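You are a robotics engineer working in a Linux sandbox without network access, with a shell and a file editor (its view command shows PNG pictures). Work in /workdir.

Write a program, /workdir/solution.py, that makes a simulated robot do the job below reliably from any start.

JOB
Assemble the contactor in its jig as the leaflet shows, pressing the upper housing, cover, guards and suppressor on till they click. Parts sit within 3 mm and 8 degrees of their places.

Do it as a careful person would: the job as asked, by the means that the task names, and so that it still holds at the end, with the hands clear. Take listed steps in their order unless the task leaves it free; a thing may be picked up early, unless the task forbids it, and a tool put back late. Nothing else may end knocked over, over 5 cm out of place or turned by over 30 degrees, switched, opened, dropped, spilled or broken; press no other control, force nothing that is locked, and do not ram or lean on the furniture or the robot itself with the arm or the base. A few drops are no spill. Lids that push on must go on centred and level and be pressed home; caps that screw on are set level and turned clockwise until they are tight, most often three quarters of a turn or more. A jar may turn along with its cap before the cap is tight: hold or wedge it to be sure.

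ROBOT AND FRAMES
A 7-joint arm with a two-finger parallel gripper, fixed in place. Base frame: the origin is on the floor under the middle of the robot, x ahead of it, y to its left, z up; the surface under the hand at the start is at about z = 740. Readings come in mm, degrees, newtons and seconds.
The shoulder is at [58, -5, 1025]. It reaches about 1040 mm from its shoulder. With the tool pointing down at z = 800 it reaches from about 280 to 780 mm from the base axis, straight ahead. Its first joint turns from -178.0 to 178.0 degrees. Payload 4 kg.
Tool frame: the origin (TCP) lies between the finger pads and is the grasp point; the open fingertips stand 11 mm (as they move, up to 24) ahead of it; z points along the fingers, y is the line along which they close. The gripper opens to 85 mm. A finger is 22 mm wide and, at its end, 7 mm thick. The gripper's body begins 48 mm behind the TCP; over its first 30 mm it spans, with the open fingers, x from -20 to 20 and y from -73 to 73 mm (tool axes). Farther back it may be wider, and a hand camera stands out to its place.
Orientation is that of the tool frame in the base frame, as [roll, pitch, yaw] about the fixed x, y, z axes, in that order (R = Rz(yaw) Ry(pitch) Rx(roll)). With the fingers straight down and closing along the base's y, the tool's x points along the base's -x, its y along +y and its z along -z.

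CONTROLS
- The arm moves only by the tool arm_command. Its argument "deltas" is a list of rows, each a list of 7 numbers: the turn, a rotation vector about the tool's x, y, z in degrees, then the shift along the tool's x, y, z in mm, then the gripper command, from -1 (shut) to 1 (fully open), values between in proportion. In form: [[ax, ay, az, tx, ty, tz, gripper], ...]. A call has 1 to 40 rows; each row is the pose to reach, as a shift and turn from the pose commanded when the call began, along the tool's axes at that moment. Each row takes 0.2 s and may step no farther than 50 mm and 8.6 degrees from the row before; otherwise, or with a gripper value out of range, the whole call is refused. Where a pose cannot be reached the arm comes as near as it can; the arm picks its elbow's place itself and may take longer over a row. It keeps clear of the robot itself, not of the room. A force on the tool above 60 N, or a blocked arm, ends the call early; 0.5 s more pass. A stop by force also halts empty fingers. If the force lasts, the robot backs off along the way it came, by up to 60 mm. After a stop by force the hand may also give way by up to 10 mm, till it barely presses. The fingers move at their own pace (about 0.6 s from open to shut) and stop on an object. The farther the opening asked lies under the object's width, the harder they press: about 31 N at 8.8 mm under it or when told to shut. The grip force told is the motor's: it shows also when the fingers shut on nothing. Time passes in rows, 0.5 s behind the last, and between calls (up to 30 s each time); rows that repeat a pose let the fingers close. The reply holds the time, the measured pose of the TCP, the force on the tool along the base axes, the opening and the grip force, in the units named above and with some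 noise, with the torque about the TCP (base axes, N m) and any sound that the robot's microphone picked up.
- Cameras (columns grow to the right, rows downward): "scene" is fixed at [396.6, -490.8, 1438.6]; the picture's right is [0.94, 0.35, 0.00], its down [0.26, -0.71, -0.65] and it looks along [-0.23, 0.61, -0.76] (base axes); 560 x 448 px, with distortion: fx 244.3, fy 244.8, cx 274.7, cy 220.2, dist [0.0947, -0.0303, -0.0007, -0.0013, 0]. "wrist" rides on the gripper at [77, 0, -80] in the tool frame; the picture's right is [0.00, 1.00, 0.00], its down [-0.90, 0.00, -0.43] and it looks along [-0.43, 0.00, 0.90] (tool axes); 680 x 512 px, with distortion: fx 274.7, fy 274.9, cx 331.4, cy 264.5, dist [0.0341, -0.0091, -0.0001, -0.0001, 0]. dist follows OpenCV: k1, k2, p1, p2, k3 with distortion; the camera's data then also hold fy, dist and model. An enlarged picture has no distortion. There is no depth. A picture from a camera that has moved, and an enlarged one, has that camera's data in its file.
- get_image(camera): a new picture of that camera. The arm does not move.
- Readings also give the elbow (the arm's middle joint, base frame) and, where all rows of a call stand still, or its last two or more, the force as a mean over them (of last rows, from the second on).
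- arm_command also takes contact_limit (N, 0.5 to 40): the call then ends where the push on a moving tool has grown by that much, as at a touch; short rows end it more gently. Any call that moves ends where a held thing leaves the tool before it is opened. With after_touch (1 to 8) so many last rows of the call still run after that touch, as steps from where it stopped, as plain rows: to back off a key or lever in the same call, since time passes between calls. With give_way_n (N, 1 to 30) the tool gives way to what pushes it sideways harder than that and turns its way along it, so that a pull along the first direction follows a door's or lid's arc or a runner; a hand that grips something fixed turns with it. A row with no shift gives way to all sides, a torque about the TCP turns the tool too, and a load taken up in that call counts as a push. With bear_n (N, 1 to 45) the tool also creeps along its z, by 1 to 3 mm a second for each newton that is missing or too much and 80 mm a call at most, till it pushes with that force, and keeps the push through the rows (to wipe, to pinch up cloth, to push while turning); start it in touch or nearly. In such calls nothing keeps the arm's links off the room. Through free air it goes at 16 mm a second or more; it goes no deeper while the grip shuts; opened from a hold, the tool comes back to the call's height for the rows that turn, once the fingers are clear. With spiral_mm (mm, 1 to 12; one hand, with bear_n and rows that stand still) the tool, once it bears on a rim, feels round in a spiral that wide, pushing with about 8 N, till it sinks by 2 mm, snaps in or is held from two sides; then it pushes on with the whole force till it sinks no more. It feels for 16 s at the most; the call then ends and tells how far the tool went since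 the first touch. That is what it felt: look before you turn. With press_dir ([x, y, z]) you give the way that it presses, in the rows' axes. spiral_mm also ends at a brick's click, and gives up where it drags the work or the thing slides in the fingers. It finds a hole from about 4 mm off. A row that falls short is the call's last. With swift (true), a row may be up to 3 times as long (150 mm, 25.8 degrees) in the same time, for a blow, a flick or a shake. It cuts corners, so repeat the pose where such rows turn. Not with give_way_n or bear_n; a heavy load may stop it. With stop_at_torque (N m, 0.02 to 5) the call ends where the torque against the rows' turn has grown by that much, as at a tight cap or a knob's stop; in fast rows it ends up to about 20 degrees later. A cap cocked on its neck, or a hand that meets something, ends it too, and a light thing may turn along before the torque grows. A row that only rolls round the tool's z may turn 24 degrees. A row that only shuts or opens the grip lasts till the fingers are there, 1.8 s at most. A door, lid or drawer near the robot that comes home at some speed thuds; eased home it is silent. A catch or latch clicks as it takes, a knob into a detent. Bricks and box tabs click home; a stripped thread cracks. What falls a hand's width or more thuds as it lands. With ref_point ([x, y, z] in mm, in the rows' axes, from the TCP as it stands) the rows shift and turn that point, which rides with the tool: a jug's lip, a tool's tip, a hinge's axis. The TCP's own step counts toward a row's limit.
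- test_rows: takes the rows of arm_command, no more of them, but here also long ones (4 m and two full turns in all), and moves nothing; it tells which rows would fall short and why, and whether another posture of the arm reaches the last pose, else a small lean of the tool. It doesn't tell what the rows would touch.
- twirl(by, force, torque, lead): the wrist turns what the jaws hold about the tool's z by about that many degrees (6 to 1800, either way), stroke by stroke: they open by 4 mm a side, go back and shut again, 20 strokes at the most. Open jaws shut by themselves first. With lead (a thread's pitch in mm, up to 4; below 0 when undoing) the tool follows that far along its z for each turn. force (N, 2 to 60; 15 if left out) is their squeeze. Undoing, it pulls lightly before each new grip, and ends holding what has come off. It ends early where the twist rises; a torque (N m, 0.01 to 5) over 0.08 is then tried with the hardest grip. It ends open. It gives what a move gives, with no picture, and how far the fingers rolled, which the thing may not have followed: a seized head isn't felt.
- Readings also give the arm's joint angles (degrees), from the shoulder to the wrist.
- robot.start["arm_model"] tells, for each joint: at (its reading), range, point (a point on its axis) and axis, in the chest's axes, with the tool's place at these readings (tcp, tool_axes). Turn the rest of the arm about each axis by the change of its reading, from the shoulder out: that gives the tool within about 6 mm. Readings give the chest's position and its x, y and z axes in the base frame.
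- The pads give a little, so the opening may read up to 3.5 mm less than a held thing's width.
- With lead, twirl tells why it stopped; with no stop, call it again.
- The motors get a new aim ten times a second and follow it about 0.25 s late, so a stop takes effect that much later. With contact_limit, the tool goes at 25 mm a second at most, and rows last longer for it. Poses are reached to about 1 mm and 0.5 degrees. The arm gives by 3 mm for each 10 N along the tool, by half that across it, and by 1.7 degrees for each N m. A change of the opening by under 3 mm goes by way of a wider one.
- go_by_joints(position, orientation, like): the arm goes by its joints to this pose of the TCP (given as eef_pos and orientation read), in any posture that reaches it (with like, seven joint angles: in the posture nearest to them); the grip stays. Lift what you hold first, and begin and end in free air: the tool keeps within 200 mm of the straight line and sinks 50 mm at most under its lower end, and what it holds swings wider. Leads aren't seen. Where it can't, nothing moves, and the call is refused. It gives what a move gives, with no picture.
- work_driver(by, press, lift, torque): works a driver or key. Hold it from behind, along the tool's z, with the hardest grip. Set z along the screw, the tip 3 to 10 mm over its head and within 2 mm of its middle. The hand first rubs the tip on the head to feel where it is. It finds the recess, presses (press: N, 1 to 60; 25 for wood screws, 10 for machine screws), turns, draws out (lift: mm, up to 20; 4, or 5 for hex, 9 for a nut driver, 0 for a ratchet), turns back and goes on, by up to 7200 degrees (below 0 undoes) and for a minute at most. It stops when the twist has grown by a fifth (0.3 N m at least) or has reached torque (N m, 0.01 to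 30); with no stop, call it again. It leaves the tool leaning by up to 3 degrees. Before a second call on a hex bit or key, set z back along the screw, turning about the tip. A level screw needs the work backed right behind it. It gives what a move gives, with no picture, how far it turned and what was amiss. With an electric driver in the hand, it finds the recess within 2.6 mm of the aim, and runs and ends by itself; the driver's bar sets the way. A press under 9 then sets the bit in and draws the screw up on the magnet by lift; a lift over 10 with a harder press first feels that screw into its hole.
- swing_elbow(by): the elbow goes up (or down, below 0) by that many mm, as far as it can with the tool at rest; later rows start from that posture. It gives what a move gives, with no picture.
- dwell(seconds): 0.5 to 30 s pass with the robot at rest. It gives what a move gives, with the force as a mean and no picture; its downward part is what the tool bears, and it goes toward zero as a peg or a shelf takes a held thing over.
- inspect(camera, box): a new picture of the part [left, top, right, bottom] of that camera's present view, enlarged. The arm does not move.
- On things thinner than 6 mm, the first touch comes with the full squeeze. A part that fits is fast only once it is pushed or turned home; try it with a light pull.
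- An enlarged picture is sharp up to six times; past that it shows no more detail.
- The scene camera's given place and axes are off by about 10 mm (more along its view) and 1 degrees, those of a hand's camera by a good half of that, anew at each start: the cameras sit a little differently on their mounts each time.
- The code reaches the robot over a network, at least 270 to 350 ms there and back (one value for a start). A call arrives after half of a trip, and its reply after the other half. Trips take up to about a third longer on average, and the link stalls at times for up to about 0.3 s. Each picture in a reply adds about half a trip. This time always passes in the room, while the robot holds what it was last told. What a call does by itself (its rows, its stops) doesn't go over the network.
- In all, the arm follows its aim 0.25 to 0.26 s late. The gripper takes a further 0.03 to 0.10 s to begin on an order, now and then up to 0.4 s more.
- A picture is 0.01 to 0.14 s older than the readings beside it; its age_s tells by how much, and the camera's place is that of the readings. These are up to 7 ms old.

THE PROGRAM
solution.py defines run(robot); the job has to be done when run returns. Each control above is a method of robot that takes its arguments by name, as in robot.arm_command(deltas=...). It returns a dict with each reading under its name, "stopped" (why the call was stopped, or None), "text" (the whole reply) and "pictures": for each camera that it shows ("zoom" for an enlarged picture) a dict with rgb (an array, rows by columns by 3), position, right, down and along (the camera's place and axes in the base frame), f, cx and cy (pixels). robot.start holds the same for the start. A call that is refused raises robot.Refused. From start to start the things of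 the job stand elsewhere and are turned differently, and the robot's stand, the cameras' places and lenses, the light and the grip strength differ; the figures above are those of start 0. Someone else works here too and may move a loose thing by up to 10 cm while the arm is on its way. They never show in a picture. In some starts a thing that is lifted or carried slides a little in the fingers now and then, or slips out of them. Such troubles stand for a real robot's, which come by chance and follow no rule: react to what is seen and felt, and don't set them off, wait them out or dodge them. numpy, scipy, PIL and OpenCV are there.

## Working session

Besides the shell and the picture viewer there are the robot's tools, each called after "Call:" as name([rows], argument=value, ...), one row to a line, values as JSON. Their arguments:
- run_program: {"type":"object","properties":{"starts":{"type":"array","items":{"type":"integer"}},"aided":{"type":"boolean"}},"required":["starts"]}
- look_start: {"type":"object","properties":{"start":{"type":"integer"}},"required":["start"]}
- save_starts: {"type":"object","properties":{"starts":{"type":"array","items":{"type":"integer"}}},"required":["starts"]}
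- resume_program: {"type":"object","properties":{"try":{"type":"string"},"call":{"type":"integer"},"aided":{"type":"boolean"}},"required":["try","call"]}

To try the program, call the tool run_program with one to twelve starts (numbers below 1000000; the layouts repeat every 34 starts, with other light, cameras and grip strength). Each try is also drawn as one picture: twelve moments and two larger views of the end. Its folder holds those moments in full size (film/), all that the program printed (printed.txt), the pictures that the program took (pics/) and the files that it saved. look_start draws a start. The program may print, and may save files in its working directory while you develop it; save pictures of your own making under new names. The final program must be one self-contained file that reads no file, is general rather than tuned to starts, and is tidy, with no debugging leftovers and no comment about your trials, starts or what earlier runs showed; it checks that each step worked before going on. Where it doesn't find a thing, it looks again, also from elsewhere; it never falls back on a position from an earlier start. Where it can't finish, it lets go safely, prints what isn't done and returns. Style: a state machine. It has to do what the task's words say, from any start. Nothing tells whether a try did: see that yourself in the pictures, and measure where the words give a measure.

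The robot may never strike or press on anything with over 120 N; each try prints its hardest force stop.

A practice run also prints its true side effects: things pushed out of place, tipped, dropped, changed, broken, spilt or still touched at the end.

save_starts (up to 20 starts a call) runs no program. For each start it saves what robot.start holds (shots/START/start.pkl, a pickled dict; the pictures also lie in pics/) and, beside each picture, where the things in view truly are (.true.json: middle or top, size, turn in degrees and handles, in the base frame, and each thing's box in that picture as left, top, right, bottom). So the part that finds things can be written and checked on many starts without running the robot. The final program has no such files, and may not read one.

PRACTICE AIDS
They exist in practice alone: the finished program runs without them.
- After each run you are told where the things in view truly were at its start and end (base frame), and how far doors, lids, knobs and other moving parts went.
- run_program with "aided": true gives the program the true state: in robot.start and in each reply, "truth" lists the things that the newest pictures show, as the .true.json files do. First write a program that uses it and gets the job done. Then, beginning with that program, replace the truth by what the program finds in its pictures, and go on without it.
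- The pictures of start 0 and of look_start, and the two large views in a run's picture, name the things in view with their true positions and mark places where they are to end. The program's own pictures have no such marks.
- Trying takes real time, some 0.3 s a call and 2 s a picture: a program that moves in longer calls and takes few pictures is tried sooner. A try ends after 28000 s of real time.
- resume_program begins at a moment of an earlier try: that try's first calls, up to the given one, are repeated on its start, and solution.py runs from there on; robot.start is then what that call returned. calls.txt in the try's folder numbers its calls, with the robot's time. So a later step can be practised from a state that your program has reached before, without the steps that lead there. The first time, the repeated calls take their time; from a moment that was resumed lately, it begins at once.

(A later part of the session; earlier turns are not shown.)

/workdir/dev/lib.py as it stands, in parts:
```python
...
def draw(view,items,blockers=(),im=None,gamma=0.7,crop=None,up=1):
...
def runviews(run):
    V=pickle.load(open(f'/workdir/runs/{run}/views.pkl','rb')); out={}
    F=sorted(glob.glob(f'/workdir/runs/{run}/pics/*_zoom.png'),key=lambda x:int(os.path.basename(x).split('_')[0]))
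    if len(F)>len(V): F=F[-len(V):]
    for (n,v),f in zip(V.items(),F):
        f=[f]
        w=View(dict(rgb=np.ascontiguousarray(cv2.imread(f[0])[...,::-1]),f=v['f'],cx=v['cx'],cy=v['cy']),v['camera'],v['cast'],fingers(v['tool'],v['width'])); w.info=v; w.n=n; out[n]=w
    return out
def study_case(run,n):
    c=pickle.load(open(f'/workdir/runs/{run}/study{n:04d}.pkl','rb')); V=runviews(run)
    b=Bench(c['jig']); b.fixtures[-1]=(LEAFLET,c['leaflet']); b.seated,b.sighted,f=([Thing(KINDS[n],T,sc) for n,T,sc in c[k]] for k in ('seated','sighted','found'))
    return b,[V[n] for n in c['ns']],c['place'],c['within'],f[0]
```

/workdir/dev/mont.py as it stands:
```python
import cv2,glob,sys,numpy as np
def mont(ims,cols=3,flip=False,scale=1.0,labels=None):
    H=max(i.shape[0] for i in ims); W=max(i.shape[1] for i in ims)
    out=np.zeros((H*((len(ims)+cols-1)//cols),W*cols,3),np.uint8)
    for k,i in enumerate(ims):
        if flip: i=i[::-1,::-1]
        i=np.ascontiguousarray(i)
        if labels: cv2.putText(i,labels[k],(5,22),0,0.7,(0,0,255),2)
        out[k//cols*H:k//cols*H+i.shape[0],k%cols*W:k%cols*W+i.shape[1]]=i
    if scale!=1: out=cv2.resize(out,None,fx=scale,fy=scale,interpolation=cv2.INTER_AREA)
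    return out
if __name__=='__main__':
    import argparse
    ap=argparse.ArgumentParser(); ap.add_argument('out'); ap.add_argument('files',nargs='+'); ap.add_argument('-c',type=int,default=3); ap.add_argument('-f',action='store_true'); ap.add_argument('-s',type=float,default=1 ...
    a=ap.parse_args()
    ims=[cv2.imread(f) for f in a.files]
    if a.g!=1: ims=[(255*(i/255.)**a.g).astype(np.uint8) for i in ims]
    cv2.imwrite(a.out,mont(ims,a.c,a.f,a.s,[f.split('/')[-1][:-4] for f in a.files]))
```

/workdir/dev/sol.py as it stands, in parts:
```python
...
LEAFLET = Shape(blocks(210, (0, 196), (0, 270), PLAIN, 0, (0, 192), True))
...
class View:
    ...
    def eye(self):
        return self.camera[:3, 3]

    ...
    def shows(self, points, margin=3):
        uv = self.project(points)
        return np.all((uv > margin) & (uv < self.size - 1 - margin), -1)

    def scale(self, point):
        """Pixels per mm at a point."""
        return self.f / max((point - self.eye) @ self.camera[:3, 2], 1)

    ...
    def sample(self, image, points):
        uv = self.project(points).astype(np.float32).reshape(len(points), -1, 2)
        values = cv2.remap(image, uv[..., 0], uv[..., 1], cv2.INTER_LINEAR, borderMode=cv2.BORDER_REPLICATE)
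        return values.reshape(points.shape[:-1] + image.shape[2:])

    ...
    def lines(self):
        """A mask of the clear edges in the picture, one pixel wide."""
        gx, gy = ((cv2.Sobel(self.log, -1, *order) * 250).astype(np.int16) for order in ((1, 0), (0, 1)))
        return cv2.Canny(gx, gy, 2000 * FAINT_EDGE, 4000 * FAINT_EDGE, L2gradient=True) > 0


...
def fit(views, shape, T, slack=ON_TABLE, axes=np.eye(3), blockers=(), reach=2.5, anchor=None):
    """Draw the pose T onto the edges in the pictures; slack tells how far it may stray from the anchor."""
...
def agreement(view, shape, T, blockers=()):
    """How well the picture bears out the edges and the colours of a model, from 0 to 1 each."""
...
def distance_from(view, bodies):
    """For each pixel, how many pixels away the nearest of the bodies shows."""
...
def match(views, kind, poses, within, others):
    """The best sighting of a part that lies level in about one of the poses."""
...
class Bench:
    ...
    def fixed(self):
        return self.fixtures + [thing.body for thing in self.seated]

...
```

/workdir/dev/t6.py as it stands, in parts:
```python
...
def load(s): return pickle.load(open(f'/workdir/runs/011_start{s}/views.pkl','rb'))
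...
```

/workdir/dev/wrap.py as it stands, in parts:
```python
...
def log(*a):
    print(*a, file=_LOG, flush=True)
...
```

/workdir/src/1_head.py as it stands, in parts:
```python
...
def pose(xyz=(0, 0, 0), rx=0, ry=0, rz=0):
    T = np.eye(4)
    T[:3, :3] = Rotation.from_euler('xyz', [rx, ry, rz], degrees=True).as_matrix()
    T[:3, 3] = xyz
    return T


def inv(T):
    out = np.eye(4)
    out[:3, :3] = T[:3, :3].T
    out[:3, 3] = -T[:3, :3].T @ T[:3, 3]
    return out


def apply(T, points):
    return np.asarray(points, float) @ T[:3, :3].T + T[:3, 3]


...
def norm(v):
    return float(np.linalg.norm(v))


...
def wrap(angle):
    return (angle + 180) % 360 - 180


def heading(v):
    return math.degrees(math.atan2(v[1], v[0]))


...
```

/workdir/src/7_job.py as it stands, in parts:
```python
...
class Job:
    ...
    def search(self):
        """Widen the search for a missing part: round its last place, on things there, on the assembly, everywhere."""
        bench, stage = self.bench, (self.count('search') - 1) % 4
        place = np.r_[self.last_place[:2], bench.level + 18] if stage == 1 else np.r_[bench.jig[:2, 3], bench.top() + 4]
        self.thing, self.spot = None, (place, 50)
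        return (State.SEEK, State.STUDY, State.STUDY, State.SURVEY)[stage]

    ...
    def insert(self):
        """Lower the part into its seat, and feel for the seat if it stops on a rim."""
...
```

```bash
cd /workdir && grep -n "studied\|^== SEEK\|DROP\|seated" runs/024_start13/log.txt | sed -n 3,16p | cut -c1-200; grep -n "studied" runs/024_start3/log.txt | tail -3 | cut -c1-200; ls runs/024_start3/o05[45]*; ls runs/024_start13/study*| head -12 | xargs -n1 basename | tr '\n' ' '
```

```text
141:seated coil 0.78 off [0.18 0.46 0.14] r[-0.1 -0.   0.1] in jig [ 1.22  0.48 23.31] r[0.1 0.2 0.4] truth-est [0.5 0.  0.4] yaw -0.5 tilt 0
151:studied spring 0.84 rest 0 tilt 0 [374.38 349.06 746.75] at [374.1  349.48 746.98] 19 truth-est [-0.4 -0.1  0.2] yaw 45.7 tilt 0 5s
161:DROP(22mm from jig,76 high)
167:== SEEK step 3 spring (486s)
188:studied spring 0.56 rest 1 tilt 15 [596.6  169.1  766.44] at [579.29 138.24 757.88] 50 truth-est [-373.6 -421.1 -759.4] yaw -8.9 tilt 180 18s
207:studied spring 0.55 rest 1 tilt 28 [571.62 180.48 753.31] at [596.6  169.1  766.44] 19 truth-est [-348.6 -432.5 -746.3] yaw -18.6 tilt 180 38s
224:studied spring 0.54 rest 1 tilt 13 [567.54 184.1  760.83] at [571.62 180.48 753.31] 19 truth-est [-344.5 -436.1 -753.8] yaw -32.8 tilt 180 28s
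242:studied spring 0.53 rest 1 tilt 10 [566.09 186.32 753.72] at [567.54 184.1  760.83] 19 truth-est [-343.1 -438.3 -746.7] yaw 83.0 tilt 180 14s
261:studied spring 0.54 rest 1 tilt 9 [567.23 188.42 761.8 ] at [566.09 186.32 753.72] 19 truth-est [-344.2 -440.4 -754.8] yaw -31.4 tilt 180 15s
279:studied spring 0.51 rest 1 tilt 0 [583.87 186.29 755.45] at [567.23 188.42 761.8 ] 19 truth-est [-360.9 -438.3 -748.4] yaw -12.4 tilt 180 28s
289:studied spring 0.60 rest 1 tilt 11 [636.44 108.83 775.17] at [595.   123.23 800.01] 50 truth-est [-413.4 -360.8 -768.2] yaw -21.5 tilt 180 37s
307:seated spring 0.54 off [ 0.11 -5.34  0.05] r[-0.1 -0.   0. ] in jig [ 1.44 -4.89 42.35] r[0.  0.1 0.5] truth-est [-367.1 -373.8 -782.2] yaw -12.5 tilt 180
339:seated carrier 0.64 off [-0.03 -1.53 -0.23] r[  0.1   0.1 179.6] in jig [ 0.41  1.2  48.36] r[ 0.3  0.3 -0.2] truth-est [-2.1  0.3 -4.7] yaw 0.2 tilt 0
356:DROP(8mm from jig,102 high)
646:studied terminal 0.55 rest 1 tilt 28 [608.13 131.11 820.46] at [608.37 131.09 818.43] 17 truth-est [ 2.9 18.9 -1.5] yaw 0.8 tilt 0 25s
664:studied terminal 0.55 rest 1 tilt 26 [607.88 131.06 820.12] at [608.13 131.11 820.46] 17 truth-est [ 3.1 18.9 -1.1] yaw 0.4 tilt 0 57s
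683:studied terminal 0.56 rest 1 tilt 29 [608.   131.05 820.69] at [607.88 131.06 820.12] 17 truth-est [ 3.  18.9 -1.7] yaw 0.8 tilt 0 45s
runs/024_start3/o0541_study.jpg
runs/024_start3/o0545_study.jpg
runs/024_start3/o0556_study.jpg
runs/024_start3/o0559_study.jpg
study0121.pkl study0145.pkl study0163.pkl study0179.pkl study0196.pkl study0214.pkl study0231.pkl study0241.pkl study0314.pkl study0336.pkl study0405.pkl study0415.pkl 
```

```bash
cd /workdir && grep -n "studied\|^== SEEK\|DROP\|seated\|^   terminal\|relocated" runs/024_start3/log.txt | sed -n '16,36p' | cut -c1-170 | sed 's/  */ /g'; grep -h "seated spring" runs/02[234]*/log.txt | cut -c14-50 | tr '\n' ' '
```

```text
249:relocated upper housing 0.66 [662.92 276.87 739.7 ] r[ 0.2 0.1 72.1] moved [ 1.5 -0.51 -0.39] truth-est [0. 0.1 0.3] yaw -0.1 tilt 0
279:seated upper housing 0.75 off [ 0.38 -0.07 -0.2 ] r[0.2 0.3 0.1] in jig [ 0.1 0.05 45.84] r[ 0.2 0. -179.9] truth-est [-0.3 0. 0.2] yaw -0.1 tilt 0
284:relocated terminal 0.70 [687.32 180.84 739.88] r[ 0. -0. 37.1] moved [ 0.07 -0.1 -0.08] truth-est [-0.3 0.2 -0.4] yaw -0.1 tilt 0
308:seated terminal 0.77 off [-0.27 -0.78 0.01] r[-0. -0.1 0.3] in jig [-26.61 15.97 69.8 ] r[ 0.1 -0.1 -179.6] truth-est [-0.2 0.4 0.7] yaw -0.4 tilt 0
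314:relocated terminal 0.75 [ 741.4 -138.51 739.81] r[-0. -0. 26.8] moved [-0.69 -0.76 -0.15] truth-est [ 0.6 0.5 -0.3] yaw 0.2 tilt 0
337:seated terminal 0.72 off [ 0.02 0.06 -0.04] r[-0. -0.1 0.8] in jig [-26.89 0.11 69.79] r[ 0.1 -0.1 -179. ] truth-est [-0.3 0.1 0.7] yaw 0.1 tilt 0
342:relocated terminal 0.71 [381.85 -17.78 739.78] r[ -0. -0.1 151. ] moved [ 0.57 -0.46 -0.16] truth-est [ 0.1 -0.2 -0.3] yaw 0.0 tilt 0
352:DROP(49mm from jig,109 high)
357:== SEEK step 8 terminal (813s)
361: terminal 4 0.77[817,-184 r0] 0.75[533,15 r0] 0.73[474,220 r0]
375:studied terminal 0.50 rest 4 tilt 0 [550.3 103.99 748.38] at [551.45 136.52 757.96] 50 truth-est [-17.3 -89. -0.4] yaw 51.7 tilt 0 73s
385:studied terminal 0.63 rest 4 tilt 14 [610.85 135.27 815.52] at [595.15 123.06 830.8 ] 50 truth-est [ 0.1 14.7 3.5] yaw -1.1 tilt 0 86s
391:relocated terminal 0.75 [533.01 14.71 739.79] r[ 0.1 -0.1 -35.7] moved [-0.33 -0.33 -0.16] truth-est [ 0. 0.3 -0.3] yaw -0.3 tilt 0
419:seated terminal 0.74 off [ 0.26 -0.02 -0.04] r[-0. -0.2 0.8] in jig [-26.95 -14.85 69.84] r[ 0.2 -0.2 -179. ] truth-est [-0.3 0. 0.7] yaw -0.0 tilt 0
424:relocated terminal 0.72 [474.18 220.12 739.85] r[ 0. -0. -22.8] moved [-0.63 -0.55 -0.1 ] truth-est [-0.2 -0.1 -0.4] yaw -0.2 tilt 0
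448:seated terminal 0.79 off [-0.27 0.33 0. ] r[ 0.1 -0.2 -0.4] in jig [ 26.89 -14.76 69.89] r[-0.1 -0.2 -0.3] truth-est [ 0.6 -0.2 0.7] yaw 0.3 tilt 0
454:relocated terminal 0.81 [ 817.45 -184.91 739.81] r[ 0. -0.1 55.4] moved [ 0.18 -0.3 -0.13] truth-est [-0.4 -0.1 -0.3] yaw 0.6 tilt 0
478:seated terminal 0.69 off [-0.15 0.21 0.02] r[-0. -0. -0.1] in jig [27.4 -0.1 69.87] r[-0.2 -0. -0.1] truth-est [-0.1 0.3 0.7] yaw 0.1 tilt 0
488:studied terminal 0.56 rest 1 tilt 29 [608.11 131.12 820.53] at [610.85 135.27 815.52] 17 truth-est [ 2.9 18.9 -1.5] yaw 0.2 tilt 0 31s
506:studied terminal 0.55 rest 1 tilt 28 [607.93 131.12 820.52] at [608.11 131.12 820.53] 17 truth-est [ 3.1 18.9 -1.5] yaw 0.8 tilt 0 37s
524:studied terminal 0.58 rest 1 tilt 19 [608.24 131.25 818.18] at [607.93 131.12 820.52] 17 truth-est [ 2.8 18.8 0.8] yaw 1.7 tilt 0 17s
 0.99 off [-0.25 -0.33 -0.13] r[-0.1   0.88 off [-0.59  0.45  0.02] r[0.  0  0.94 off [ 0.05 -0.64 -0.08] r[  0.1  0.97 off [-0.15 -0.18 -0.07] r[ -0.   0.93 off [ 1.06 -0.4   0.09] r[  0.   0.87 off [0.35 0.77 0.  ] r[ -0.3     0.87 off [ 0.72  0.56 -0.01] r[ -0.1  0.90 off [ 1.56  0.31 -0.05] r[ -0.   0.82 off [-0.41  0.15  0.1 ] r[ -0.2  0.86 off [ 0.14 -0.77  0.05] r[-0.1   0.71 off [-1.22 -6.42 -0.05] r[ 0.1   0.86 off [-0.22 -0.05 -0.1 ] r[ -0.1  0.54 off [ 0.11 -5.34  0.05] r[-0.1   0.87 off [ 0.42 -0.24 -0.1 ] r[ -0.1  0.87 off [ 0.25 -0.64  0.09] r[ -0.2  0.89 off [-0.04 -0.12  0.06] r[ 0.   
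```

```bash
cd /workdir && export OMP_NUM_THREADS=1 && ls runs/024_start3/study* | xargs -n1 basename | tr '\n' ' '; cat > dev/sv.py <<'EOF'
# sv.py run:n ... : the three study pictures with the found pose
from lib import *
ims=[]
for a in sys.argv[1:]:
    run,n=a.split(':'); b,vs,place,within,t=study_case(run,int(n))
    for v in vs:
        im=draw(v,[t.body],b.fixed()); ims.append(im)
cv2.imwrite('/tmp/m.png',mont(ims,3,scale=0.72))
EOF
for r in 8 11 12; do echo; echo $r; grep -n "studied\|^== SEEK\|DROP\|seated\|^   bridge\|relocated" runs/024_start$r/log.txt | tail -22 | head -14 | cut -c1-150 | sed 's/  */ /g'; done
```

```text
study0145.pkl study0279.pkl study0289.pkl study0368.pkl study0385.pkl study0402.pkl study0412.pkl study0422.pkl study0438.pkl study0448.pkl study0464.pkl study0481.pkl study0491.pkl study0501.pkl study0511.pkl study0521.pkl study0538.pkl study0556.pkl 
8
607:studied terminal 0.68 rest 0 tilt 0 [641.25 152.89 748.67] at [641.32 152.45 748.75] 17 truth-est [-0.3 0.1 0.3] yaw -0.2 tilt 0 60s
631:studied terminal 0.72 rest 0 tilt 0 [440.72 275.94 748.13] at [441.03 276.45 748.75] 17 truth-est [0.3 0.1 0.9] yaw 0.3 tilt 0 12s
659:seated terminal 0.77 off [-0.26 -0.45 0.02] r[0.1 0. 0.1] in jig [-26.51 -14.56 69.86] r[ 0. -0.1 -179.7] truth-est [ 0.4 -0.5 0.4] yaw -
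664:relocated bridge 0.72 [740.57 -54.56 740.19] r[ 0. 0.1 141.8] moved [ 0.02 0.6 -0.06] truth-est [ 0.4 -0.5 -0.2] yaw 0.2 tilt 0
674:DROP(17mm from jig,108 high)
679:== SEEK step 12 bridge (2137s)
683: bridge 3 0.77[587,-111 r0] 0.74[715,19 r0]
696:studied bridge 0.00 rest 0 tilt 0 [597.53 58.43 769.26] at [597.53 58.43 758.26] 50 truth-est [ 5.5 -7.4 58.7] yaw 46.0 tilt 73 46s
706:studied bridge 0.79 rest 2 tilt 27 [603.53 50.67 828.4 ] at [595.11 72.97 831.2 ] 50 truth-est [-0.5 0.3 -0.4] yaw -0.1 tilt 73 24s
730:studied bridge 0.69 rest 2 tilt 0 [434.3 272.22 744.15] at [434.44 272.46 744.6 ] 19 truth-est [-0.3 -0.2 -0.2] yaw 0.1 tilt 90 28s
754:studied bridge 0.73 rest 0 tilt 0 [434.06 273.72 751.68] at [435.46 274.17 751.11] 19 truth-est [-0.1 0.3 -0.7] yaw 0.1 tilt 0 14s
780:seated bridge 0.77 off [ 0.5 0.55 -0.01] r[ -0. -0.1 179.4] in jig [ 1.09 -14.45 73.68] r[ -0.1 -0. 179.6] truth-est [0.4 0.1 0.1] yaw 0.6
785:relocated bridge 0.72 [715.57 20.06 740.17] r[ 0. 0. 89.9] moved [ 0.03 0.4 -0.1 ] truth-est [-0.6 -0.1 -0.2] yaw 0.1 tilt 0
795:DROP(10mm from jig,116 high)

11
920:studied terminal 0.68 rest 1 tilt 0 [499.14 33.55 745.02] at [498.95 33.56 745.21] 17 truth-est [-0.1 -0.6 -0. ] yaw 0.1 tilt 90 34s
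944:studied terminal 0.70 rest 0 tilt 0 [505.25 38.63 747.96] at [505.31 38.33 748.54] 17 truth-est [-0.3 0.4 1. ] yaw -0.5 tilt 0 25s
954:DROP(48mm from jig,106 high)
959:== SEEK step 11 terminal (2917s)
964: bridge 3 0.74[757,-11 r0] 0.73[788,-76 r0] 0.70[513,147 r2]
972:relocated terminal 0.74 [660.27 -22.55 739.16] r[ -0. -0.1 -149.2] moved [-0.37 0.57 -0.17] truth-est [-0.3 -0.5 1.3] yaw 0.2 tilt 0
995:seated terminal 0.77 off [-0.08 0.33 0.04] r[-0. 0.1 0.5] in jig [27.13 15.35 70.09] r[-0.1 -0.1 0.6] truth-est [-0.5 -0.2 1.1] yaw 0.2 til
1000:relocated bridge 0.76 [756.42 -11.24 739.26] r[ -0. 0.1 101.4] moved [-0.73 0.39 -0.08] truth-est [-0.4 0.2 0.7] yaw -0.4 tilt 0
1027:seated bridge 0.79 off [-0.41 0.07 0.02] r[ -0.1 0. 179.7] in jig [ 0.47 15.56 73.79] r[-0.1 0.1 -0.1] truth-est [0.4 0.2 0.9] yaw -0.0 til
1037:studied bridge 0.70 rest 2 tilt 0 [512.43 147.18 743.14] at [513.31 147.05 743.34] 19 truth-est [ 0.6 -0.2 0.9] yaw 0.2 tilt 90 13s
1061:studied bridge 0.70 rest 2 tilt 0 [425.08 313.5 743.3 ] at [425.21 313.22 743.82] 19 truth-est [-0.1 -0.5 0.7] yaw -0.1 tilt 90 13s
1088:studied bridge 0.72 rest 0 tilt 0 [424.3 410.43 750.56] at [424.51 412.77 750.01] 19 truth-est [-0.3 -0.4 0.4] yaw -0.1 tilt 0 17s
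1098:DROP(24mm from jig,115 high)
1103:== SEEK step 13 bridge (3226s)

12
541:studied bridge 0.38 rest 4 tilt 0 [764.79 -4.87 750.67] at [766.29 13.24 748.14] 17 truth-est [-76.8 -29.1 0.3] yaw -82.7 tilt 0 29s
551:studied terminal 0.74 rest 2 tilt 1 [589.43 138.21 820.94] at [574.21 142.31 757.63] 50 truth-est [-0.4 -0.2 1.1] yaw 0.0 tilt 90 101s
575:studied terminal 0.66 rest 2 tilt 0 [378.61 399.25 744.97] at [378.61 399.09 744.77] 17 truth-est [-0.6 -0.2 0. ] yaw -1.2 tilt 90 36s
599:studied terminal 0.69 rest 0 tilt 0 [378.03 347.32 748.01] at [378.13 347.61 748.51] 17 truth-est [-0. -0.3 1. ] yaw 0.0 tilt 0 31s
624:seated terminal 0.72 off [ 0.1 0.37 -0.01] r[-0. 0. -0.2] in jig [ 27.52 -14.03 70.04] r[-0. -0.3 -0.1] truth-est [-0. -0.6 0.8] yaw 0.2 
629:relocated terminal 0.73 [452.44 179.81 739.47] r[ -0. -0.1 -62.8] moved [ 0.3 -0.35 -0.14] truth-est [-0.4 0.2 0. ] yaw -0.2 tilt 0
639:DROP(33mm from jig,107 high)
644:== SEEK step 10 terminal (2175s)
649: bridge 3 0.66[586,-166 r0] 0.63[687,-34 r0] 0.60[493,22 r0] 0.42[499,27 r0]
657:relocated terminal 0.78 [705.85 -98.89 739.51] r[ 0. -0. 45.3] moved [-0.17 0.45 -0.12] truth-est [ 0.2 -0.1 -0. ] yaw -0.3 tilt 0
680:seated terminal 0.74 off [0.12 0.14 0.07] r[-0.1 0.1 -0.6] in jig [27.66 0.76 70.11] r[-0.1 -0.3 -0.3] truth-est [0.2 0.6 0.8] yaw 0.4 tilt 0
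690:studied terminal 0.67 rest 1 tilt 0 [581.56 79.86 744.58] at [580.74 80.02 745.13] 17 truth-est [-0.6 0.1 0.4] yaw 0.7 tilt 90 55s
714:studied terminal 0.65 rest 0 tilt 0 [433.57 279.62 747.86] at [432.56 278.9 747.99] 17 truth-est [-0.6 0.4 1.1] yaw 0.4 tilt 0 62s
724:DROP(34mm from jig,106 high)
```

```bash
cd /workdir && export OMP_NUM_THREADS=1 && sed -n '795,815p' runs/024_start8/log.txt | grep -v "^   [0-9]" | cut -c1-170 | sed 's/  */ /g'; grep -n "studied" runs/024_start8/log.txt | sed -n '11,12p' | cut -c1-170;  echo; sed -n '1098,1180p' runs/024_start11/log.txt | grep "studied\|^   bridge\|^=="| cut -c1-170 | sed 's/  */ /g'; echo; sed -n '724,900p' runs/024_start12/log.txt | grep "studied\|^== PICK\|plan\|stopped" | cut -c1-170 | sed 's/  */ /g'; python dev/sv.py 024_start3:289 024_start13:241
```

```text
DROP(10mm from jig,116 high)
== RECOVER step 13 bridge (2530s)
== SEEK step 13 bridge (2532s)
read 0s leaflet [ -3.09 190.59 0. ] r[4. 0. 0.]
 bridge 2 0.77[587,-111 r0]
 cover 1 0.75[384,134 r0]
 guard 2 0.75[637,-119 r0] 0.73[700,-158 r0]
 suppressor 1 0.79[736,342 r0]
== CHOOSE step 13 bridge (2538s)
== STUDY step 13 bridge (2538s)
631:studied terminal 0.72 rest 0 tilt 0 [440.72 275.94 748.13] at [441.03 276.45 748.75] 17 truth-est [0.3 0.1 0.9] yaw 0.3 tilt 0 12s
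696:studied bridge 0.00 rest 0 tilt 0 [597.53  58.43 769.26] at [597.53  58.43 758.26] 50 truth-est [ 5.5 -7.4 58.7] yaw 46.0 tilt 73 46s

== RECOVER step 13 bridge (3225s)
== SEEK step 13 bridge (3226s)
 bridge 2 0.73[788,-76 r0]
== CHOOSE step 13 bridge (3233s)
== STUDY step 13 bridge (3233s)
studied bridge 0.42 rest 2 tilt 44 [645.22 175.47 822.39] at [626.78 189.19 757.34] 50 truth-est [-7.2 5.5 3.6] yaw 88.9 tilt 90 25s
== CHOOSE step 13 bridge (3278s)
== STUDY step 13 bridge (3278s)
studied bridge 0.78 rest 2 tilt 1 [638.21 181.03 825.57] at [645.04 173.27 839.1 ] 50 truth-est [-0.2 -0. 0.4] yaw 0.5 tilt 90 20s
== CHOOSE step 13 bridge (3338s)
== STUDY step 13 bridge (3341s)
studied bridge 0.70 rest 0 tilt 0 [788.32 -75.83 750.4 ] at [788.83 -76.02 750.33] 19 truth-est [-0.3 -0.2 0.6] yaw -0.2 tilt 0 19s
== PICK step 13 bridge (3391s)
== PUT_DOWN step 13 bridge (3418s)
== STUDY step 13 bridge (3438s)
studied bridge 0.68 rest 0 tilt 0 [445.34 -7.98 750.42] at [445.48 -8.15 750.49] 19 truth-est [-0.3 -0. 0.6] yaw -0.3 tilt 0 13s
== PICK step 13 bridge (3469s)
== AIM step 13 bridge (3494s)
== INSERT step 13 bridge (3503s)

studied terminal 0.63 rest 1 tilt 0 [747.49 130.94 745.14] at [747.79 131.63 748.13] 17 truth-est [ 0.5 0.1 -0.1] yaw 0.2 tilt 90 30s
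== PICK step 11 terminal (2623s)
plan close x w30 ahead [ 0. -0.97 0.26] cam [-0. 0. 1.] tip [ 0. -0.04 16.22] open 44 final False gap 0.0 cost 8.7
 604 t1824 arm25 {'contact_limit': 4} [ 42.33 149.77 40.07] r[-179.7 -15. 105.7] F [-0.94, 0.47, 3.23] w 44.2 g0 stopped in row 25: the force on the tool changed by
studied terminal 0.66 rest 1 tilt 0 [747.61 130.78 745.09] at [747.49 130.94 745.14] 17 truth-est [ 0.4 0.2 -0.1] yaw -0.7 tilt 90 24s
== PICK step 11 terminal (2684s)
plan close x w30 ahead [ 0. -0.97 0.26] cam [-0. 0. 1.] tip [ 0. -0.11 14.95] open 44 final False gap 0.0 cost 8.8
 618 t1877 arm8 {'contact_limit': 4} [ 42.93 151.77 36.07] r[179.9 -14.9 106.9] F [-1.0, -0.2, 0.1] w 43.9 g0 stopped in row 4: the force on the tool changed by as muc
studied terminal 0.67 rest 1 tilt 0 [747.52 130.83 744.97] at [747.61 130.78 745.09] 17 truth-est [0.5 0.2 0. ] yaw 0.2 tilt 90 28s
== PICK step 11 terminal (2751s)
plan close x w30 ahead [ 0. -0.97 0.26] cam [-0. 0. 1.] tip [ 0. -0.11 14.95] open 44 final False gap 0.0 cost 8.8
 631 t1937 arm8 {'contact_limit': 4} [ 42.53 151.87 33.27] r[180. -14.8 105.8] F [-0.3, 0.8, 0.0] w 44.0 g0 stopped in row 5: the force on the tool changed by as much
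studied terminal 0.67 rest 1 tilt 0 [747.53 130.95 745.1 ] at [747.52 130.83 744.97] 17 truth-est [ 0.5 0.1 -0.1] yaw 0.1 tilt 90 29s
== PICK step 11 terminal (2822s)
plan close x w30 ahead [ 0. -0.97 0.26] cam [-0. 0. 1.] tip [ 0. -0.11 14.95] open 44 final False gap 0.0 cost 8.7
 644 t1988 arm8 {'contact_limit': 4} [ 41.73 151.87 31.97] r[-180. -15.1 105.8] F [-0.4, -0.2, 0.3] w 43.7 g0 stopped in row 7: the force on the tool changed by as 
studied terminal 0.66 rest 1 tilt 0 [747.55 130.8 745.15] at [747.53 130.95 745.1 ] 17 truth-est [ 0.5 0.2 -0.2] yaw -0.5 tilt 90 27s
== PICK step 11 terminal (2888s)
plan close z w17 ahead [-0.42 -0.91 0. ] cam [ 1. -0. 0.] tip [4.37 4.78 8.5 ] open 23 final False gap 0.0 cost 9.1
 664 t2055 arm9 {'contact_limit': 2} [-105.27 -150.63 31.97] r[180. 33.6 119.9] F [-0.6, 0.5, 0.3] w 16.9 g37 stopped in row 7: the force on the tool changed by as 
studied terminal 0.67 rest 1 tilt 0 [428.96 269.46 744.83] at [429.73 269.84 745.57] 17 truth-est [ 0. -0.5 0.2] yaw 0.9 tilt 90 20s
== PICK step 11 terminal (2956s)
plan close x w14 ahead [ 0. -0.71 -0.71] cam [ 0. 1. -1.] tip [ 8. 5.12 10.03] open 28 final False gap 0.0 cost 9.5
```

View /tmp/m.png

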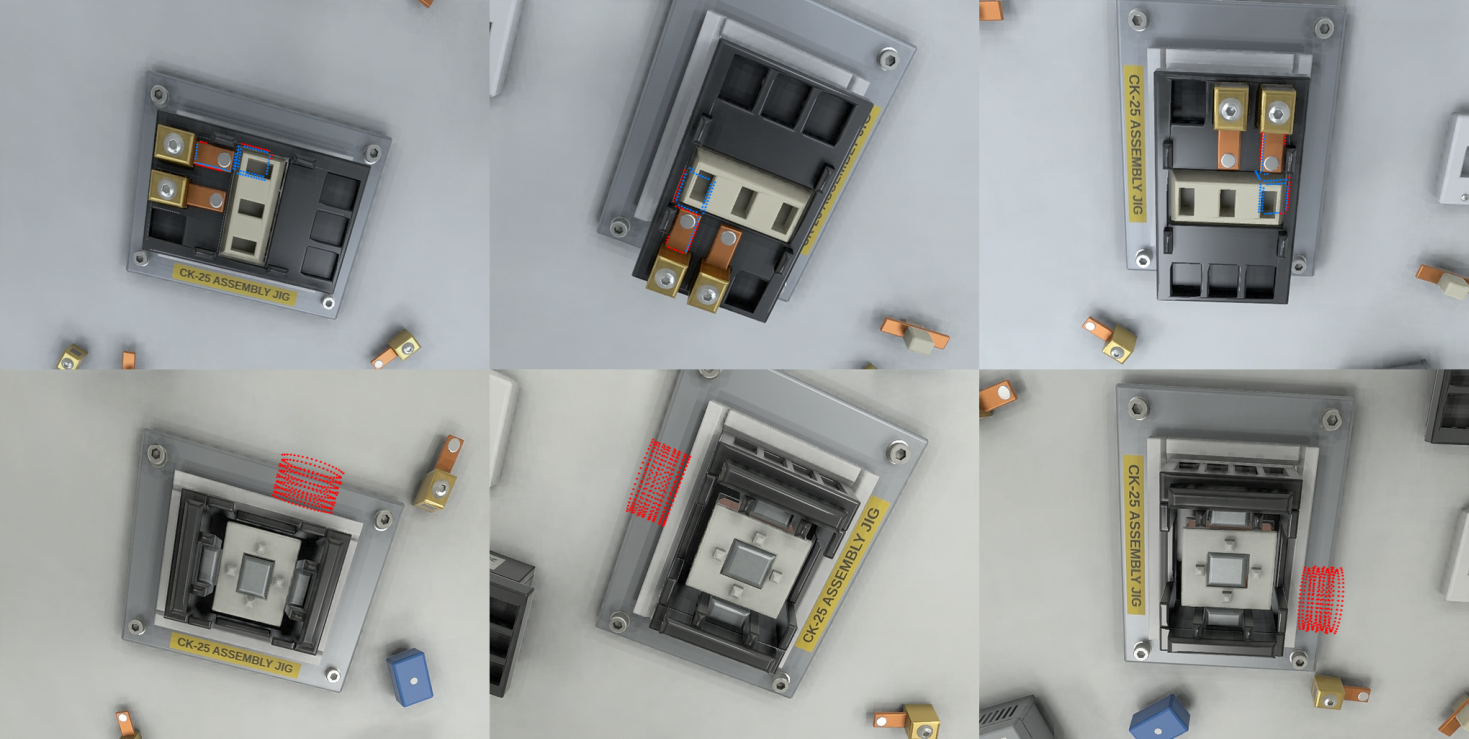

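```bash
cd /workdir && export OMP_NUM_THREADS=1 OPENBLAS_NUM_THREADS=1 && for r in 3 6 8 11 12 13; do grep -m1 "^read" runs/024_start$r/log.txt; done; python - <<'EOF'
import glob,json,re,collections,pickle,sys
sys.path.insert(0,'dev')
from lib import *
for d in sorted(glob.glob('runs/02[234]_*')):
    V=pickle.load(open(d+'/views.pkl','rb')); L=None
    for v in V.values():
        tr=v['truth']; tr=tr['things'] if isinstance(tr,dict) else tr
        for q in tr or []:
            if q['name']=='leaflet' and v['jig'] is not None: 
                if L is None: L=[]
                L.append((*apply(inv(v['jig']),q['centre']).round(),q['yaw'])); sz=q.get('size')
    ck=pickle.load(open(d+'/ck.pkl','rb')); c=ck[min(ck)]
    print(d[5:],L and (np.array(L[len(L)//4]),np.array(L[-1]),sz),(inv(c['jig'])@c['leaflet'])[:2,3])
S=collections.defaultdict(list)
for f in glob.glob('runs/02[234]_*/log.txt'):
    for l in open(f):
        m=re.match(r'seated ([a-z ]+) (\S+) off \[([^\]]*)\] r\[([^\]]*)\]',l)
        if m: o=np.array(m.group(3).split(),float); S[m.group(1)].append((float(m.group(2)),norm(o[:2]),abs(wrap(2*float(m.group(4).split()[2]))/2)))
for k,v in S.items(): v=np.array(v); print(k,len(v),'score',np.sort(v[:,0])[:3],'off',np.sort(v[:,1])[-3:],'yaw',np.sort(v[:,2])[-2:])
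EOF
```

```text
read 192s leaflet [  1.14 189.26   0.  ] r[4. 0. 0.]
read 210s leaflet [-11.74 189.38   0.  ] r[4. 0. 0.]
read 192s leaflet [ -3.09 190.59   0.  ] r[4. 0. 0.]
read 212s leaflet [-10.94 189.81   0.  ] r[4. 0. 0.]
read 166s leaflet [  9.9  171.48   0.  ] r[4. 0. 0.]
read 180s leaflet [-12.69 190.28   0.  ] r[4. 0. 0.]
022_start0 None [-17.17 185.33]
022_start1 None [ -3.1  190.47]
022_start10 None [ -2.42 190.53]
022_start2 None [ -1.43 190.57]
022_start5 None [  3.51 189.18]
022_start7 None [ -2.56 190.39]
023_start3 None [-12.65 190.22]
023_start4 None [ -2.03 189.06]
023_start7 None [-12.15 191.12]
023_start9 None [  6.9  184.47]
024_start11 None [-10.94 189.81]
024_start12 None [  9.9  171.48]
024_start13 None [-12.69 190.28]
024_start3 None [  1.14 189.26]
024_start6 None [-11.74 189.38]
024_start8 None [ -3.09 190.59]
lower housing 16 score [0.6  0.64 0.66] off [0.58 0.59 0.67] yaw [0.4 0.4]
core 16 score [0.62 0.62 0.65] off [0.93 1.05 1.2 ] yaw [0.4 0.6]
coil 16 score [0.75 0.76 0.77] off [0.94 1.05 1.17] yaw [0.4 0.5]
spring 16 score [0.54 0.71 0.82] off [1.59 5.34 6.53] yaw [30.  30.1]
carrier 16 score [0.64 0.72 0.72] off [0.79 0.85 1.53] yaw [0.4 0.4]
upper housing 14 score [0.67 0.69 0.69] off [0.7  0.93 1.21] yaw [0.2 0.3]
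terminal 81 score [0.66 0.69 0.69] off [0.83 0.85 1.1 ] yaw [1.1 1.3]
bridge 28 score [0.64 0.67 0.67] off [1.49 1.51 1.72] yaw [1.2 1.2]
cover 8 score [0.76 0.78 0.79] off [0.37 0.52 0.65] yaw [0.2 0.3]
guard 16 score [0.69 0.71 0.76] off [0.63 0.72 0.74] yaw [0.4 0.6]
suppressor 8 score [0.72 0.73 0.74] off [0.22 0.23 0.34] yaw [0.3 0.5]
```

```bash
cd /workdir && grep -n "^   60[0-9] \|^   61[5-9] \|^   62[89] \|^   63[012] \|^   64[1-5] " runs/024_start12/log.txt | grep -v inspect | cut -c1-200 | sed 's/  */ /g; s/stopped in row \([0-9]*\).*/TOUCH \1/'; ls runs/024_start12/ | grep -v "^o0\|study"; grep -n "^ *60[34]\b" runs/024_start12/calls.txt | cut -c1-600; python dev/sv.py 024_start12:609 2>&1 | tail -1; ls runs/024_start12/study* | xargs -n1 basename | tail -7 | tr '\n' ' '
```

```text
744: 600 t1786 arm20 [ 65.63 149.49 120.97] r[-180. -10. -179.1] F [0.0, -0.1, 0.1] w 85.3 g0 
749: 603 t1818 arm14 [ 45.74 140.87 81.47] r[179.9 -14.8 105.8] F [0.2, 0.1, 0.4] w 44.2 g0 
750: 604 t1824 arm25 {'contact_limit': 4} [ 42.33 149.77 40.07] r[-179.7 -15. 105.7] F [-0.94, 0.47, 3.23] w 44.2 g0 TOUCH 25
751: 605 t1826 arm6 [ 45.14 141.17 81.47] r[179.9 -15.1 105.9] F [-0.25, -0.16, 0.63] w 44.2 g0 
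753: 606 t1828 arm4 [ 52.78 79.28 134.67] r[-180. -0.2 100.8] F [-0.1, 0.7, -0.1] w 85.2 g0 
755: 609 t1832 arm7 [ 32.44 140.96 119.67] r[179.7 -5.1 60.8] F [1.0, 0.3, -0.7] w 85.2 g0 
762: 615 t1868 arm14 [ 46.54 139.37 81.27] r[179.9 -15. 106.4] F [0.2, 0.1, 0.5] w 44.0 g0 
763: 616 t1874 arm25 {'contact_limit': 4} [ 41.83 149.67 38.27] r[179.8 -15. 106.9] F [-0.59, -0.26, 1.39] w 44.6 g0 
764: 617 t1875 arm3 [ 42.93 150.27 38.57] r[179.9 -14.9 106.9] F [-0.66, 0.86, 0.98] w 43.9 g0 
765: 618 t1877 arm8 {'contact_limit': 4} [ 42.93 151.77 36.07] r[179.9 -14.9 106.9] F [-1.0, -0.2, 0.1] w 43.9 g0 TOUCH 4
766: 619 t1879 arm6 [ 46.14 139.87 81.67] r[179.9 -15.2 106.4] F [0.43, 0.0, 0.13] w 43.9 g0 
777: 629 t1929 arm14 [ 45.34 139.27 80.87] r[179.9 -14.6 105.8] F [1.2, 0.2, 0.3] w 44.0 g0 
778: 630 t1935 arm25 {'contact_limit': 4} [ 42.63 150.17 38.17] r[180. -14.9 105.8] F [0.13, 0.3, 0.14] w 44.0 g0 
779: 631 t1937 arm8 {'contact_limit': 4} [ 42.53 151.87 33.27] r[180. -14.8 105.8] F [-0.3, 0.8, 0.0] w 44.0 g0 TOUCH 5
780: 632 t1939 arm7 [ 45.84 139.47 81.47] r[180. -15.1 105.8] F [-0.08, 0.07, -0.03] w 44.0 g0 
791: 642 t1980 arm14 [ 45.84 139.67 80.77] r[179.6 -15. 105.9] F [0.8, 0.6, -0.2] w 43.7 g0 
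792: 643 t1986 arm24 {'contact_limit': 4} [ 42.83 150.37 38.17] r[-179.9 -15.1 105.8] F [-0.06, 0.23, 0.11] w 43.7 g0 
793: 644 t1988 arm8 {'contact_limit': 4} [ 41.73 151.87 31.97] r[-180. -15.1 105.8] F [-0.4, -0.2, 0.3] w 43.7 g0 TOUCH 7
794: 645 t1990 arm7 [ 45.84 139.57 81.37] r[-179.9 -15.1 105.8] F [0.22, -0.01, 0.1] w 43.7 g0 
calls.txt
ck.pkl
film
film.png
log.txt
pics
printed.txt
solution.py
views.pkl
603:603 1817.9 s arm_command
604:604 1823.6 s arm_command
FileNotFoundError: [Errno 2] No such file or directory: '/workdir/runs/024_start12/study0609.pkl'
study0572.pkl study0596.pkl study0608.pkl study0622.pkl study0635.pkl study0648.pkl study0669.pkl 
```

```bash
cd /workdir && export OMP_NUM_THREADS=1 && python - <<'EOF'
import sys; sys.path.insert(0,'dev')
from lib import *
ims=[]
for n in (596,648):
    b,vs,place,within,t=study_case('024_start12',n)
    ims+=[draw(v,[t.body,(*b.fixtures[-1],(0,255,0))]) for v in vs]
cv2.imwrite('/tmp/m.png',mont(ims,3,scale=0.62))
EOF
ls runs/024_start12/film | head -20 | tr '\n' ' '
```

```text
00_0s.png 01_40s.png 02_90s.png 03_170s.png 04_251s.png 05_405s.png 06_633s.png 07_1035s.png 08_1215s.png 09_1460s.png 10_1828s.png 11_2114s.png 
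```

View /tmp/m.png

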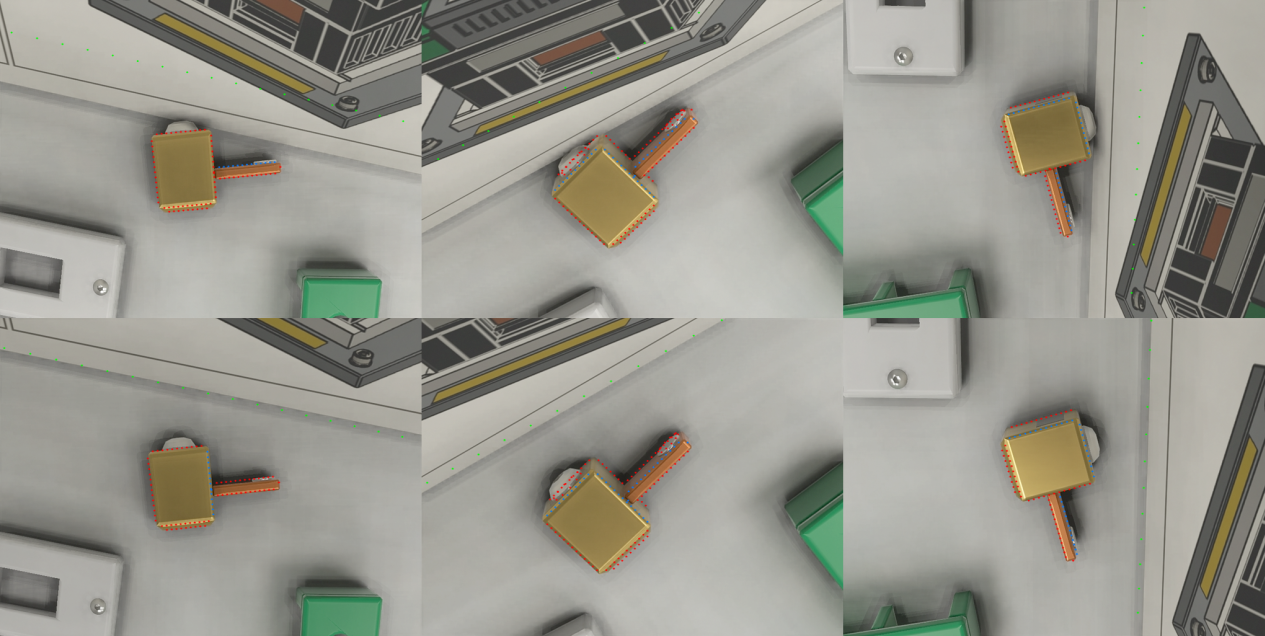

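View /workdir/runs/024_start12/film/10_1828s.png

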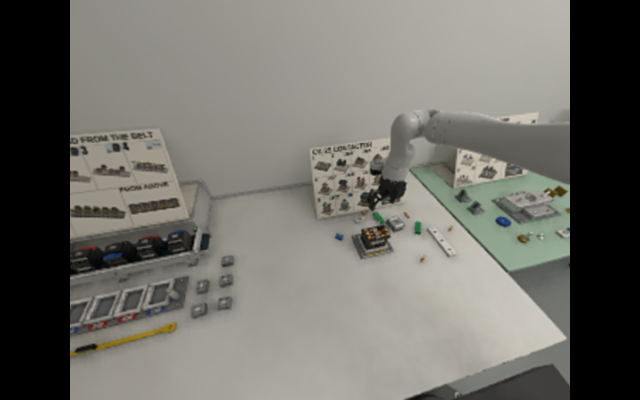

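```bash
cd /workdir && export OMP_NUM_THREADS=1 && python - <<'EOF'
import sys; sys.path.insert(0,'dev')
from lib import *
V=runviews('024_start12'); ck=pickle.load(open('runs/024_start12/ck.pkl','rb')); c=ck[min(ck)]; L=c['leaflet']@pose(rx=-4)
cal=[v for v in V.values() if v.info['state']=='CALIBRATE'][7]; sv=[v for v in V.values() if v.info['state']=='SURVEY']
print(len(sv))
cv2.imwrite('/tmp/m.png',mont([draw(v,[(LEAFLET,L,(0,0,255))]) for v in (cal,sv[1],sv[10],sv[0])],2,scale=0.85))
EOF
```

```text
18
```

View /tmp/m.png

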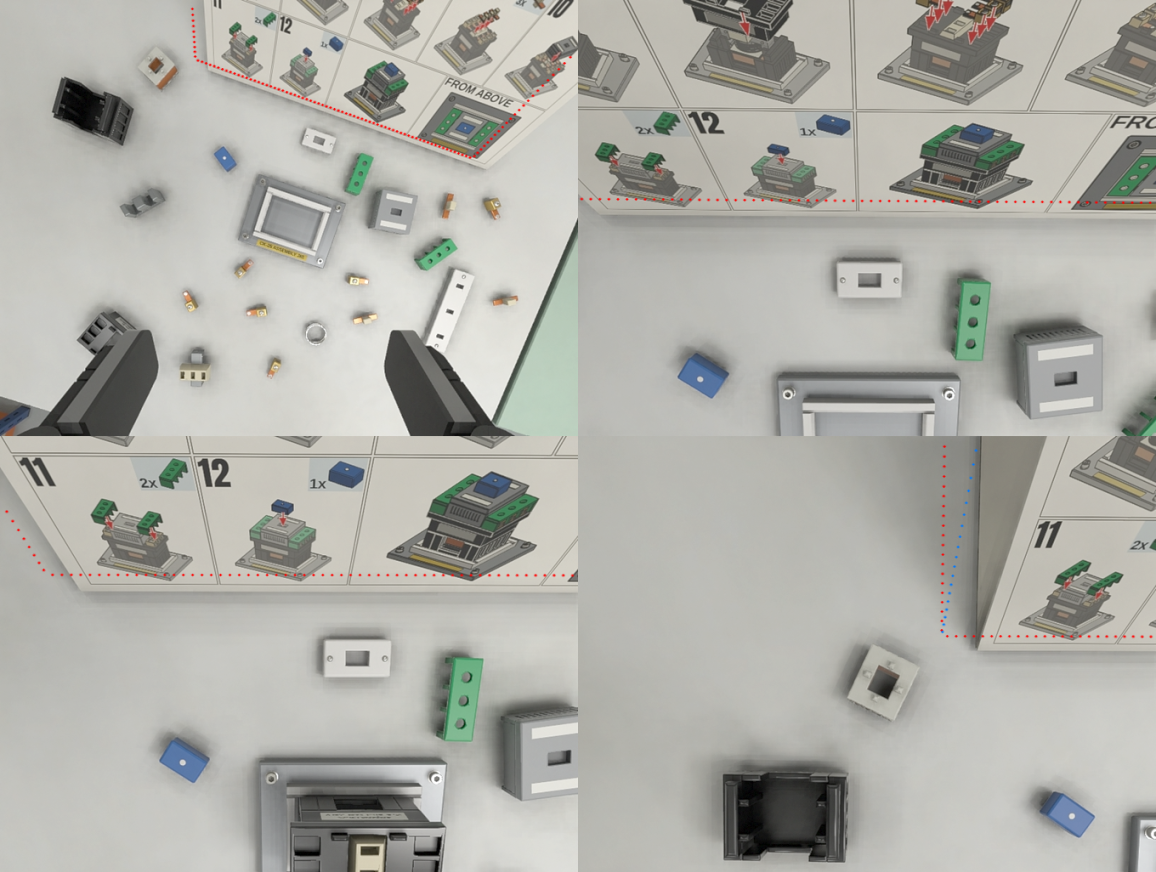

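```bash
cd /workdir && export OMP_NUM_THREADS=1 OPENBLAS_NUM_THREADS=1 && cat > dev/t38.py <<'EOF'
from lib import *
cv2.setNumThreads(1); ims=[]
def bare(views,T):
    s=0
    for view in views:
        away=distance_from(view,[(LEAFLET,T)])/view.scale(T[:3,3]); band=(away>2)&(away<16)
        s+=agreement(view,LEAFLET,T)[0]-10*view.lines[band].sum()/(band.sum()+1)
    return s/len(views)
for d in sorted(glob.glob('runs/02[234]_*')):
    run=d[5:]; V=runviews(run); ck=pickle.load(open(f'runs/{run}/ck.pkl','rb')); c=ck[min(ck)]
    w=[v for v in V.values() if v.info['state']=='CALIBRATE'][7]; sv=[v for v in V.values() if v.info['state']=='SURVEY'][:3]
    o=run
    for views in ([w],sv):
        t=time.time()
        T=search(w,LEAFLET,[c['jig']@pose((0,185,0),rz=a) for a in range(-8,9)],50)[0][1]
        for _ in range(2):
            for way in np.eye(3)[1::-1]:
                T=max((T@pose(way*k) for k in range(-30,31,2)),key=lambda T:bare(views,T))
            T=fit(views,LEAFLET,T,reach=3)
        U=inv(c['jig'])@T; o+=' | %s %.1f s%.2f %.0fs'%(U[:2,3].round(),heading(U[:,0]),bare(views,T),time.time()-t)
    print(o,flush=True); del V
EOF
python dev/t38.py
```

```text
022_start0 | [-19. 170.] -0.2 s0.11 2s | [-22. 184.] -0.4 s0.51 4s
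022_start1 | [ -1. 179.] -0.1 s0.13 1s | [  0. 191.] -0.0 s0.34 3s
022_start10 | [ 15. 174.] 5.7 s0.00 2s | [  1. 194.] 1.1 s0.22 3s
022_start2 | [-21. 157.] -4.8 s0.01 2s | [  2. 197.] 0.4 s0.35 4s
022_start5 | [  3. 190.] -0.3 s0.11 2s | [ 10. 195.] -0.2 s0.57 4s
022_start7 | [ -3. 190.] -0.0 s0.35 2s | [  1. 197.] 0.3 s0.29 4s
023_start3 | [ 12. 175.] 4.1 s0.05 2s | [  1. 196.] 0.5 s0.34 4s
023_start4 | [-11. 176.] -3.9 s0.13 2s | [  1. 197.] 0.5 s0.34 4s
023_start7 | [ -4. 190.] -0.1 s0.31 1s | [-12. 191.] 0.0 s0.29 4s
023_start9 | [ 33. 180.] 2.5 s0.20 2s | [-16. 185.] 2.7 s0.19 4s
024_start11 | [  6. 189.] -0.0 s0.24 1s | [-12. 191.] -0.1 s0.32 4s
024_start12 | [ 30. 159.] -0.0 s0.24 1s | [ 33. 161.] -0.1 s0.41 3s
024_start13 | [ 11. 165.] 2.0 s-0.07 1s | [ -0. 195.] -0.1 s0.41 4s
024_start3 | [ -0. 180.] 0.1 s0.14 2s | [ -1. 196.] 0.2 s0.36 4s
024_start6 | [-14. 182.] -0.7 s0.06 1s | [-12. 195.] 0.0 s0.36 4s
024_start8 | [  6. 191.] 0.0 s0.11 2s | [-12. 191.] 0.1 s0.41 3s
```

```bash
cd /workdir && export OMP_NUM_THREADS=1 && python - <<'EOF'
import sys; sys.path.insert(0,'dev')
from lib import *
V=runviews('024_start13'); ck=pickle.load(open('runs/024_start13/ck.pkl','rb')); c=ck[min(ck)]
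sv=[v for v in V.values() if v.info['state']=='SURVEY']; cal=[v for v in V.values() if v.info['state']=='CALIBRATE'][7]
S=c['jig']@pose((0,190,0),rx=54.6); ims=[]
x,y=np.meshgrid(np.arange(-240,240,0.5),np.arange(200,-20,-0.5)); P=apply(S,np.stack([x,y,0*x],-1))
for v in (cal,sv[1],sv[0],sv[2]):
    im=np.ascontiguousarray(v.sample(v.rgb,P)[...,::-1]); im[~v.shows(P)]=0
    for gx in range(-200,201,100): cv2.line(im,(int((gx+240)*2),400),(int((gx+240)*2),439),(0,0,255),1)
    for gy in range(0,200,20): cv2.line(im,(0,int((200-gy)*2)),(25 if gy%100 else 45,int((200-gy)*2)),(0,0,255),1)
    ims.append(im)
cv2.imwrite('/tmp/m.png',mont(ims,2,scale=0.75))
EOF
```

```text
(no output)
```

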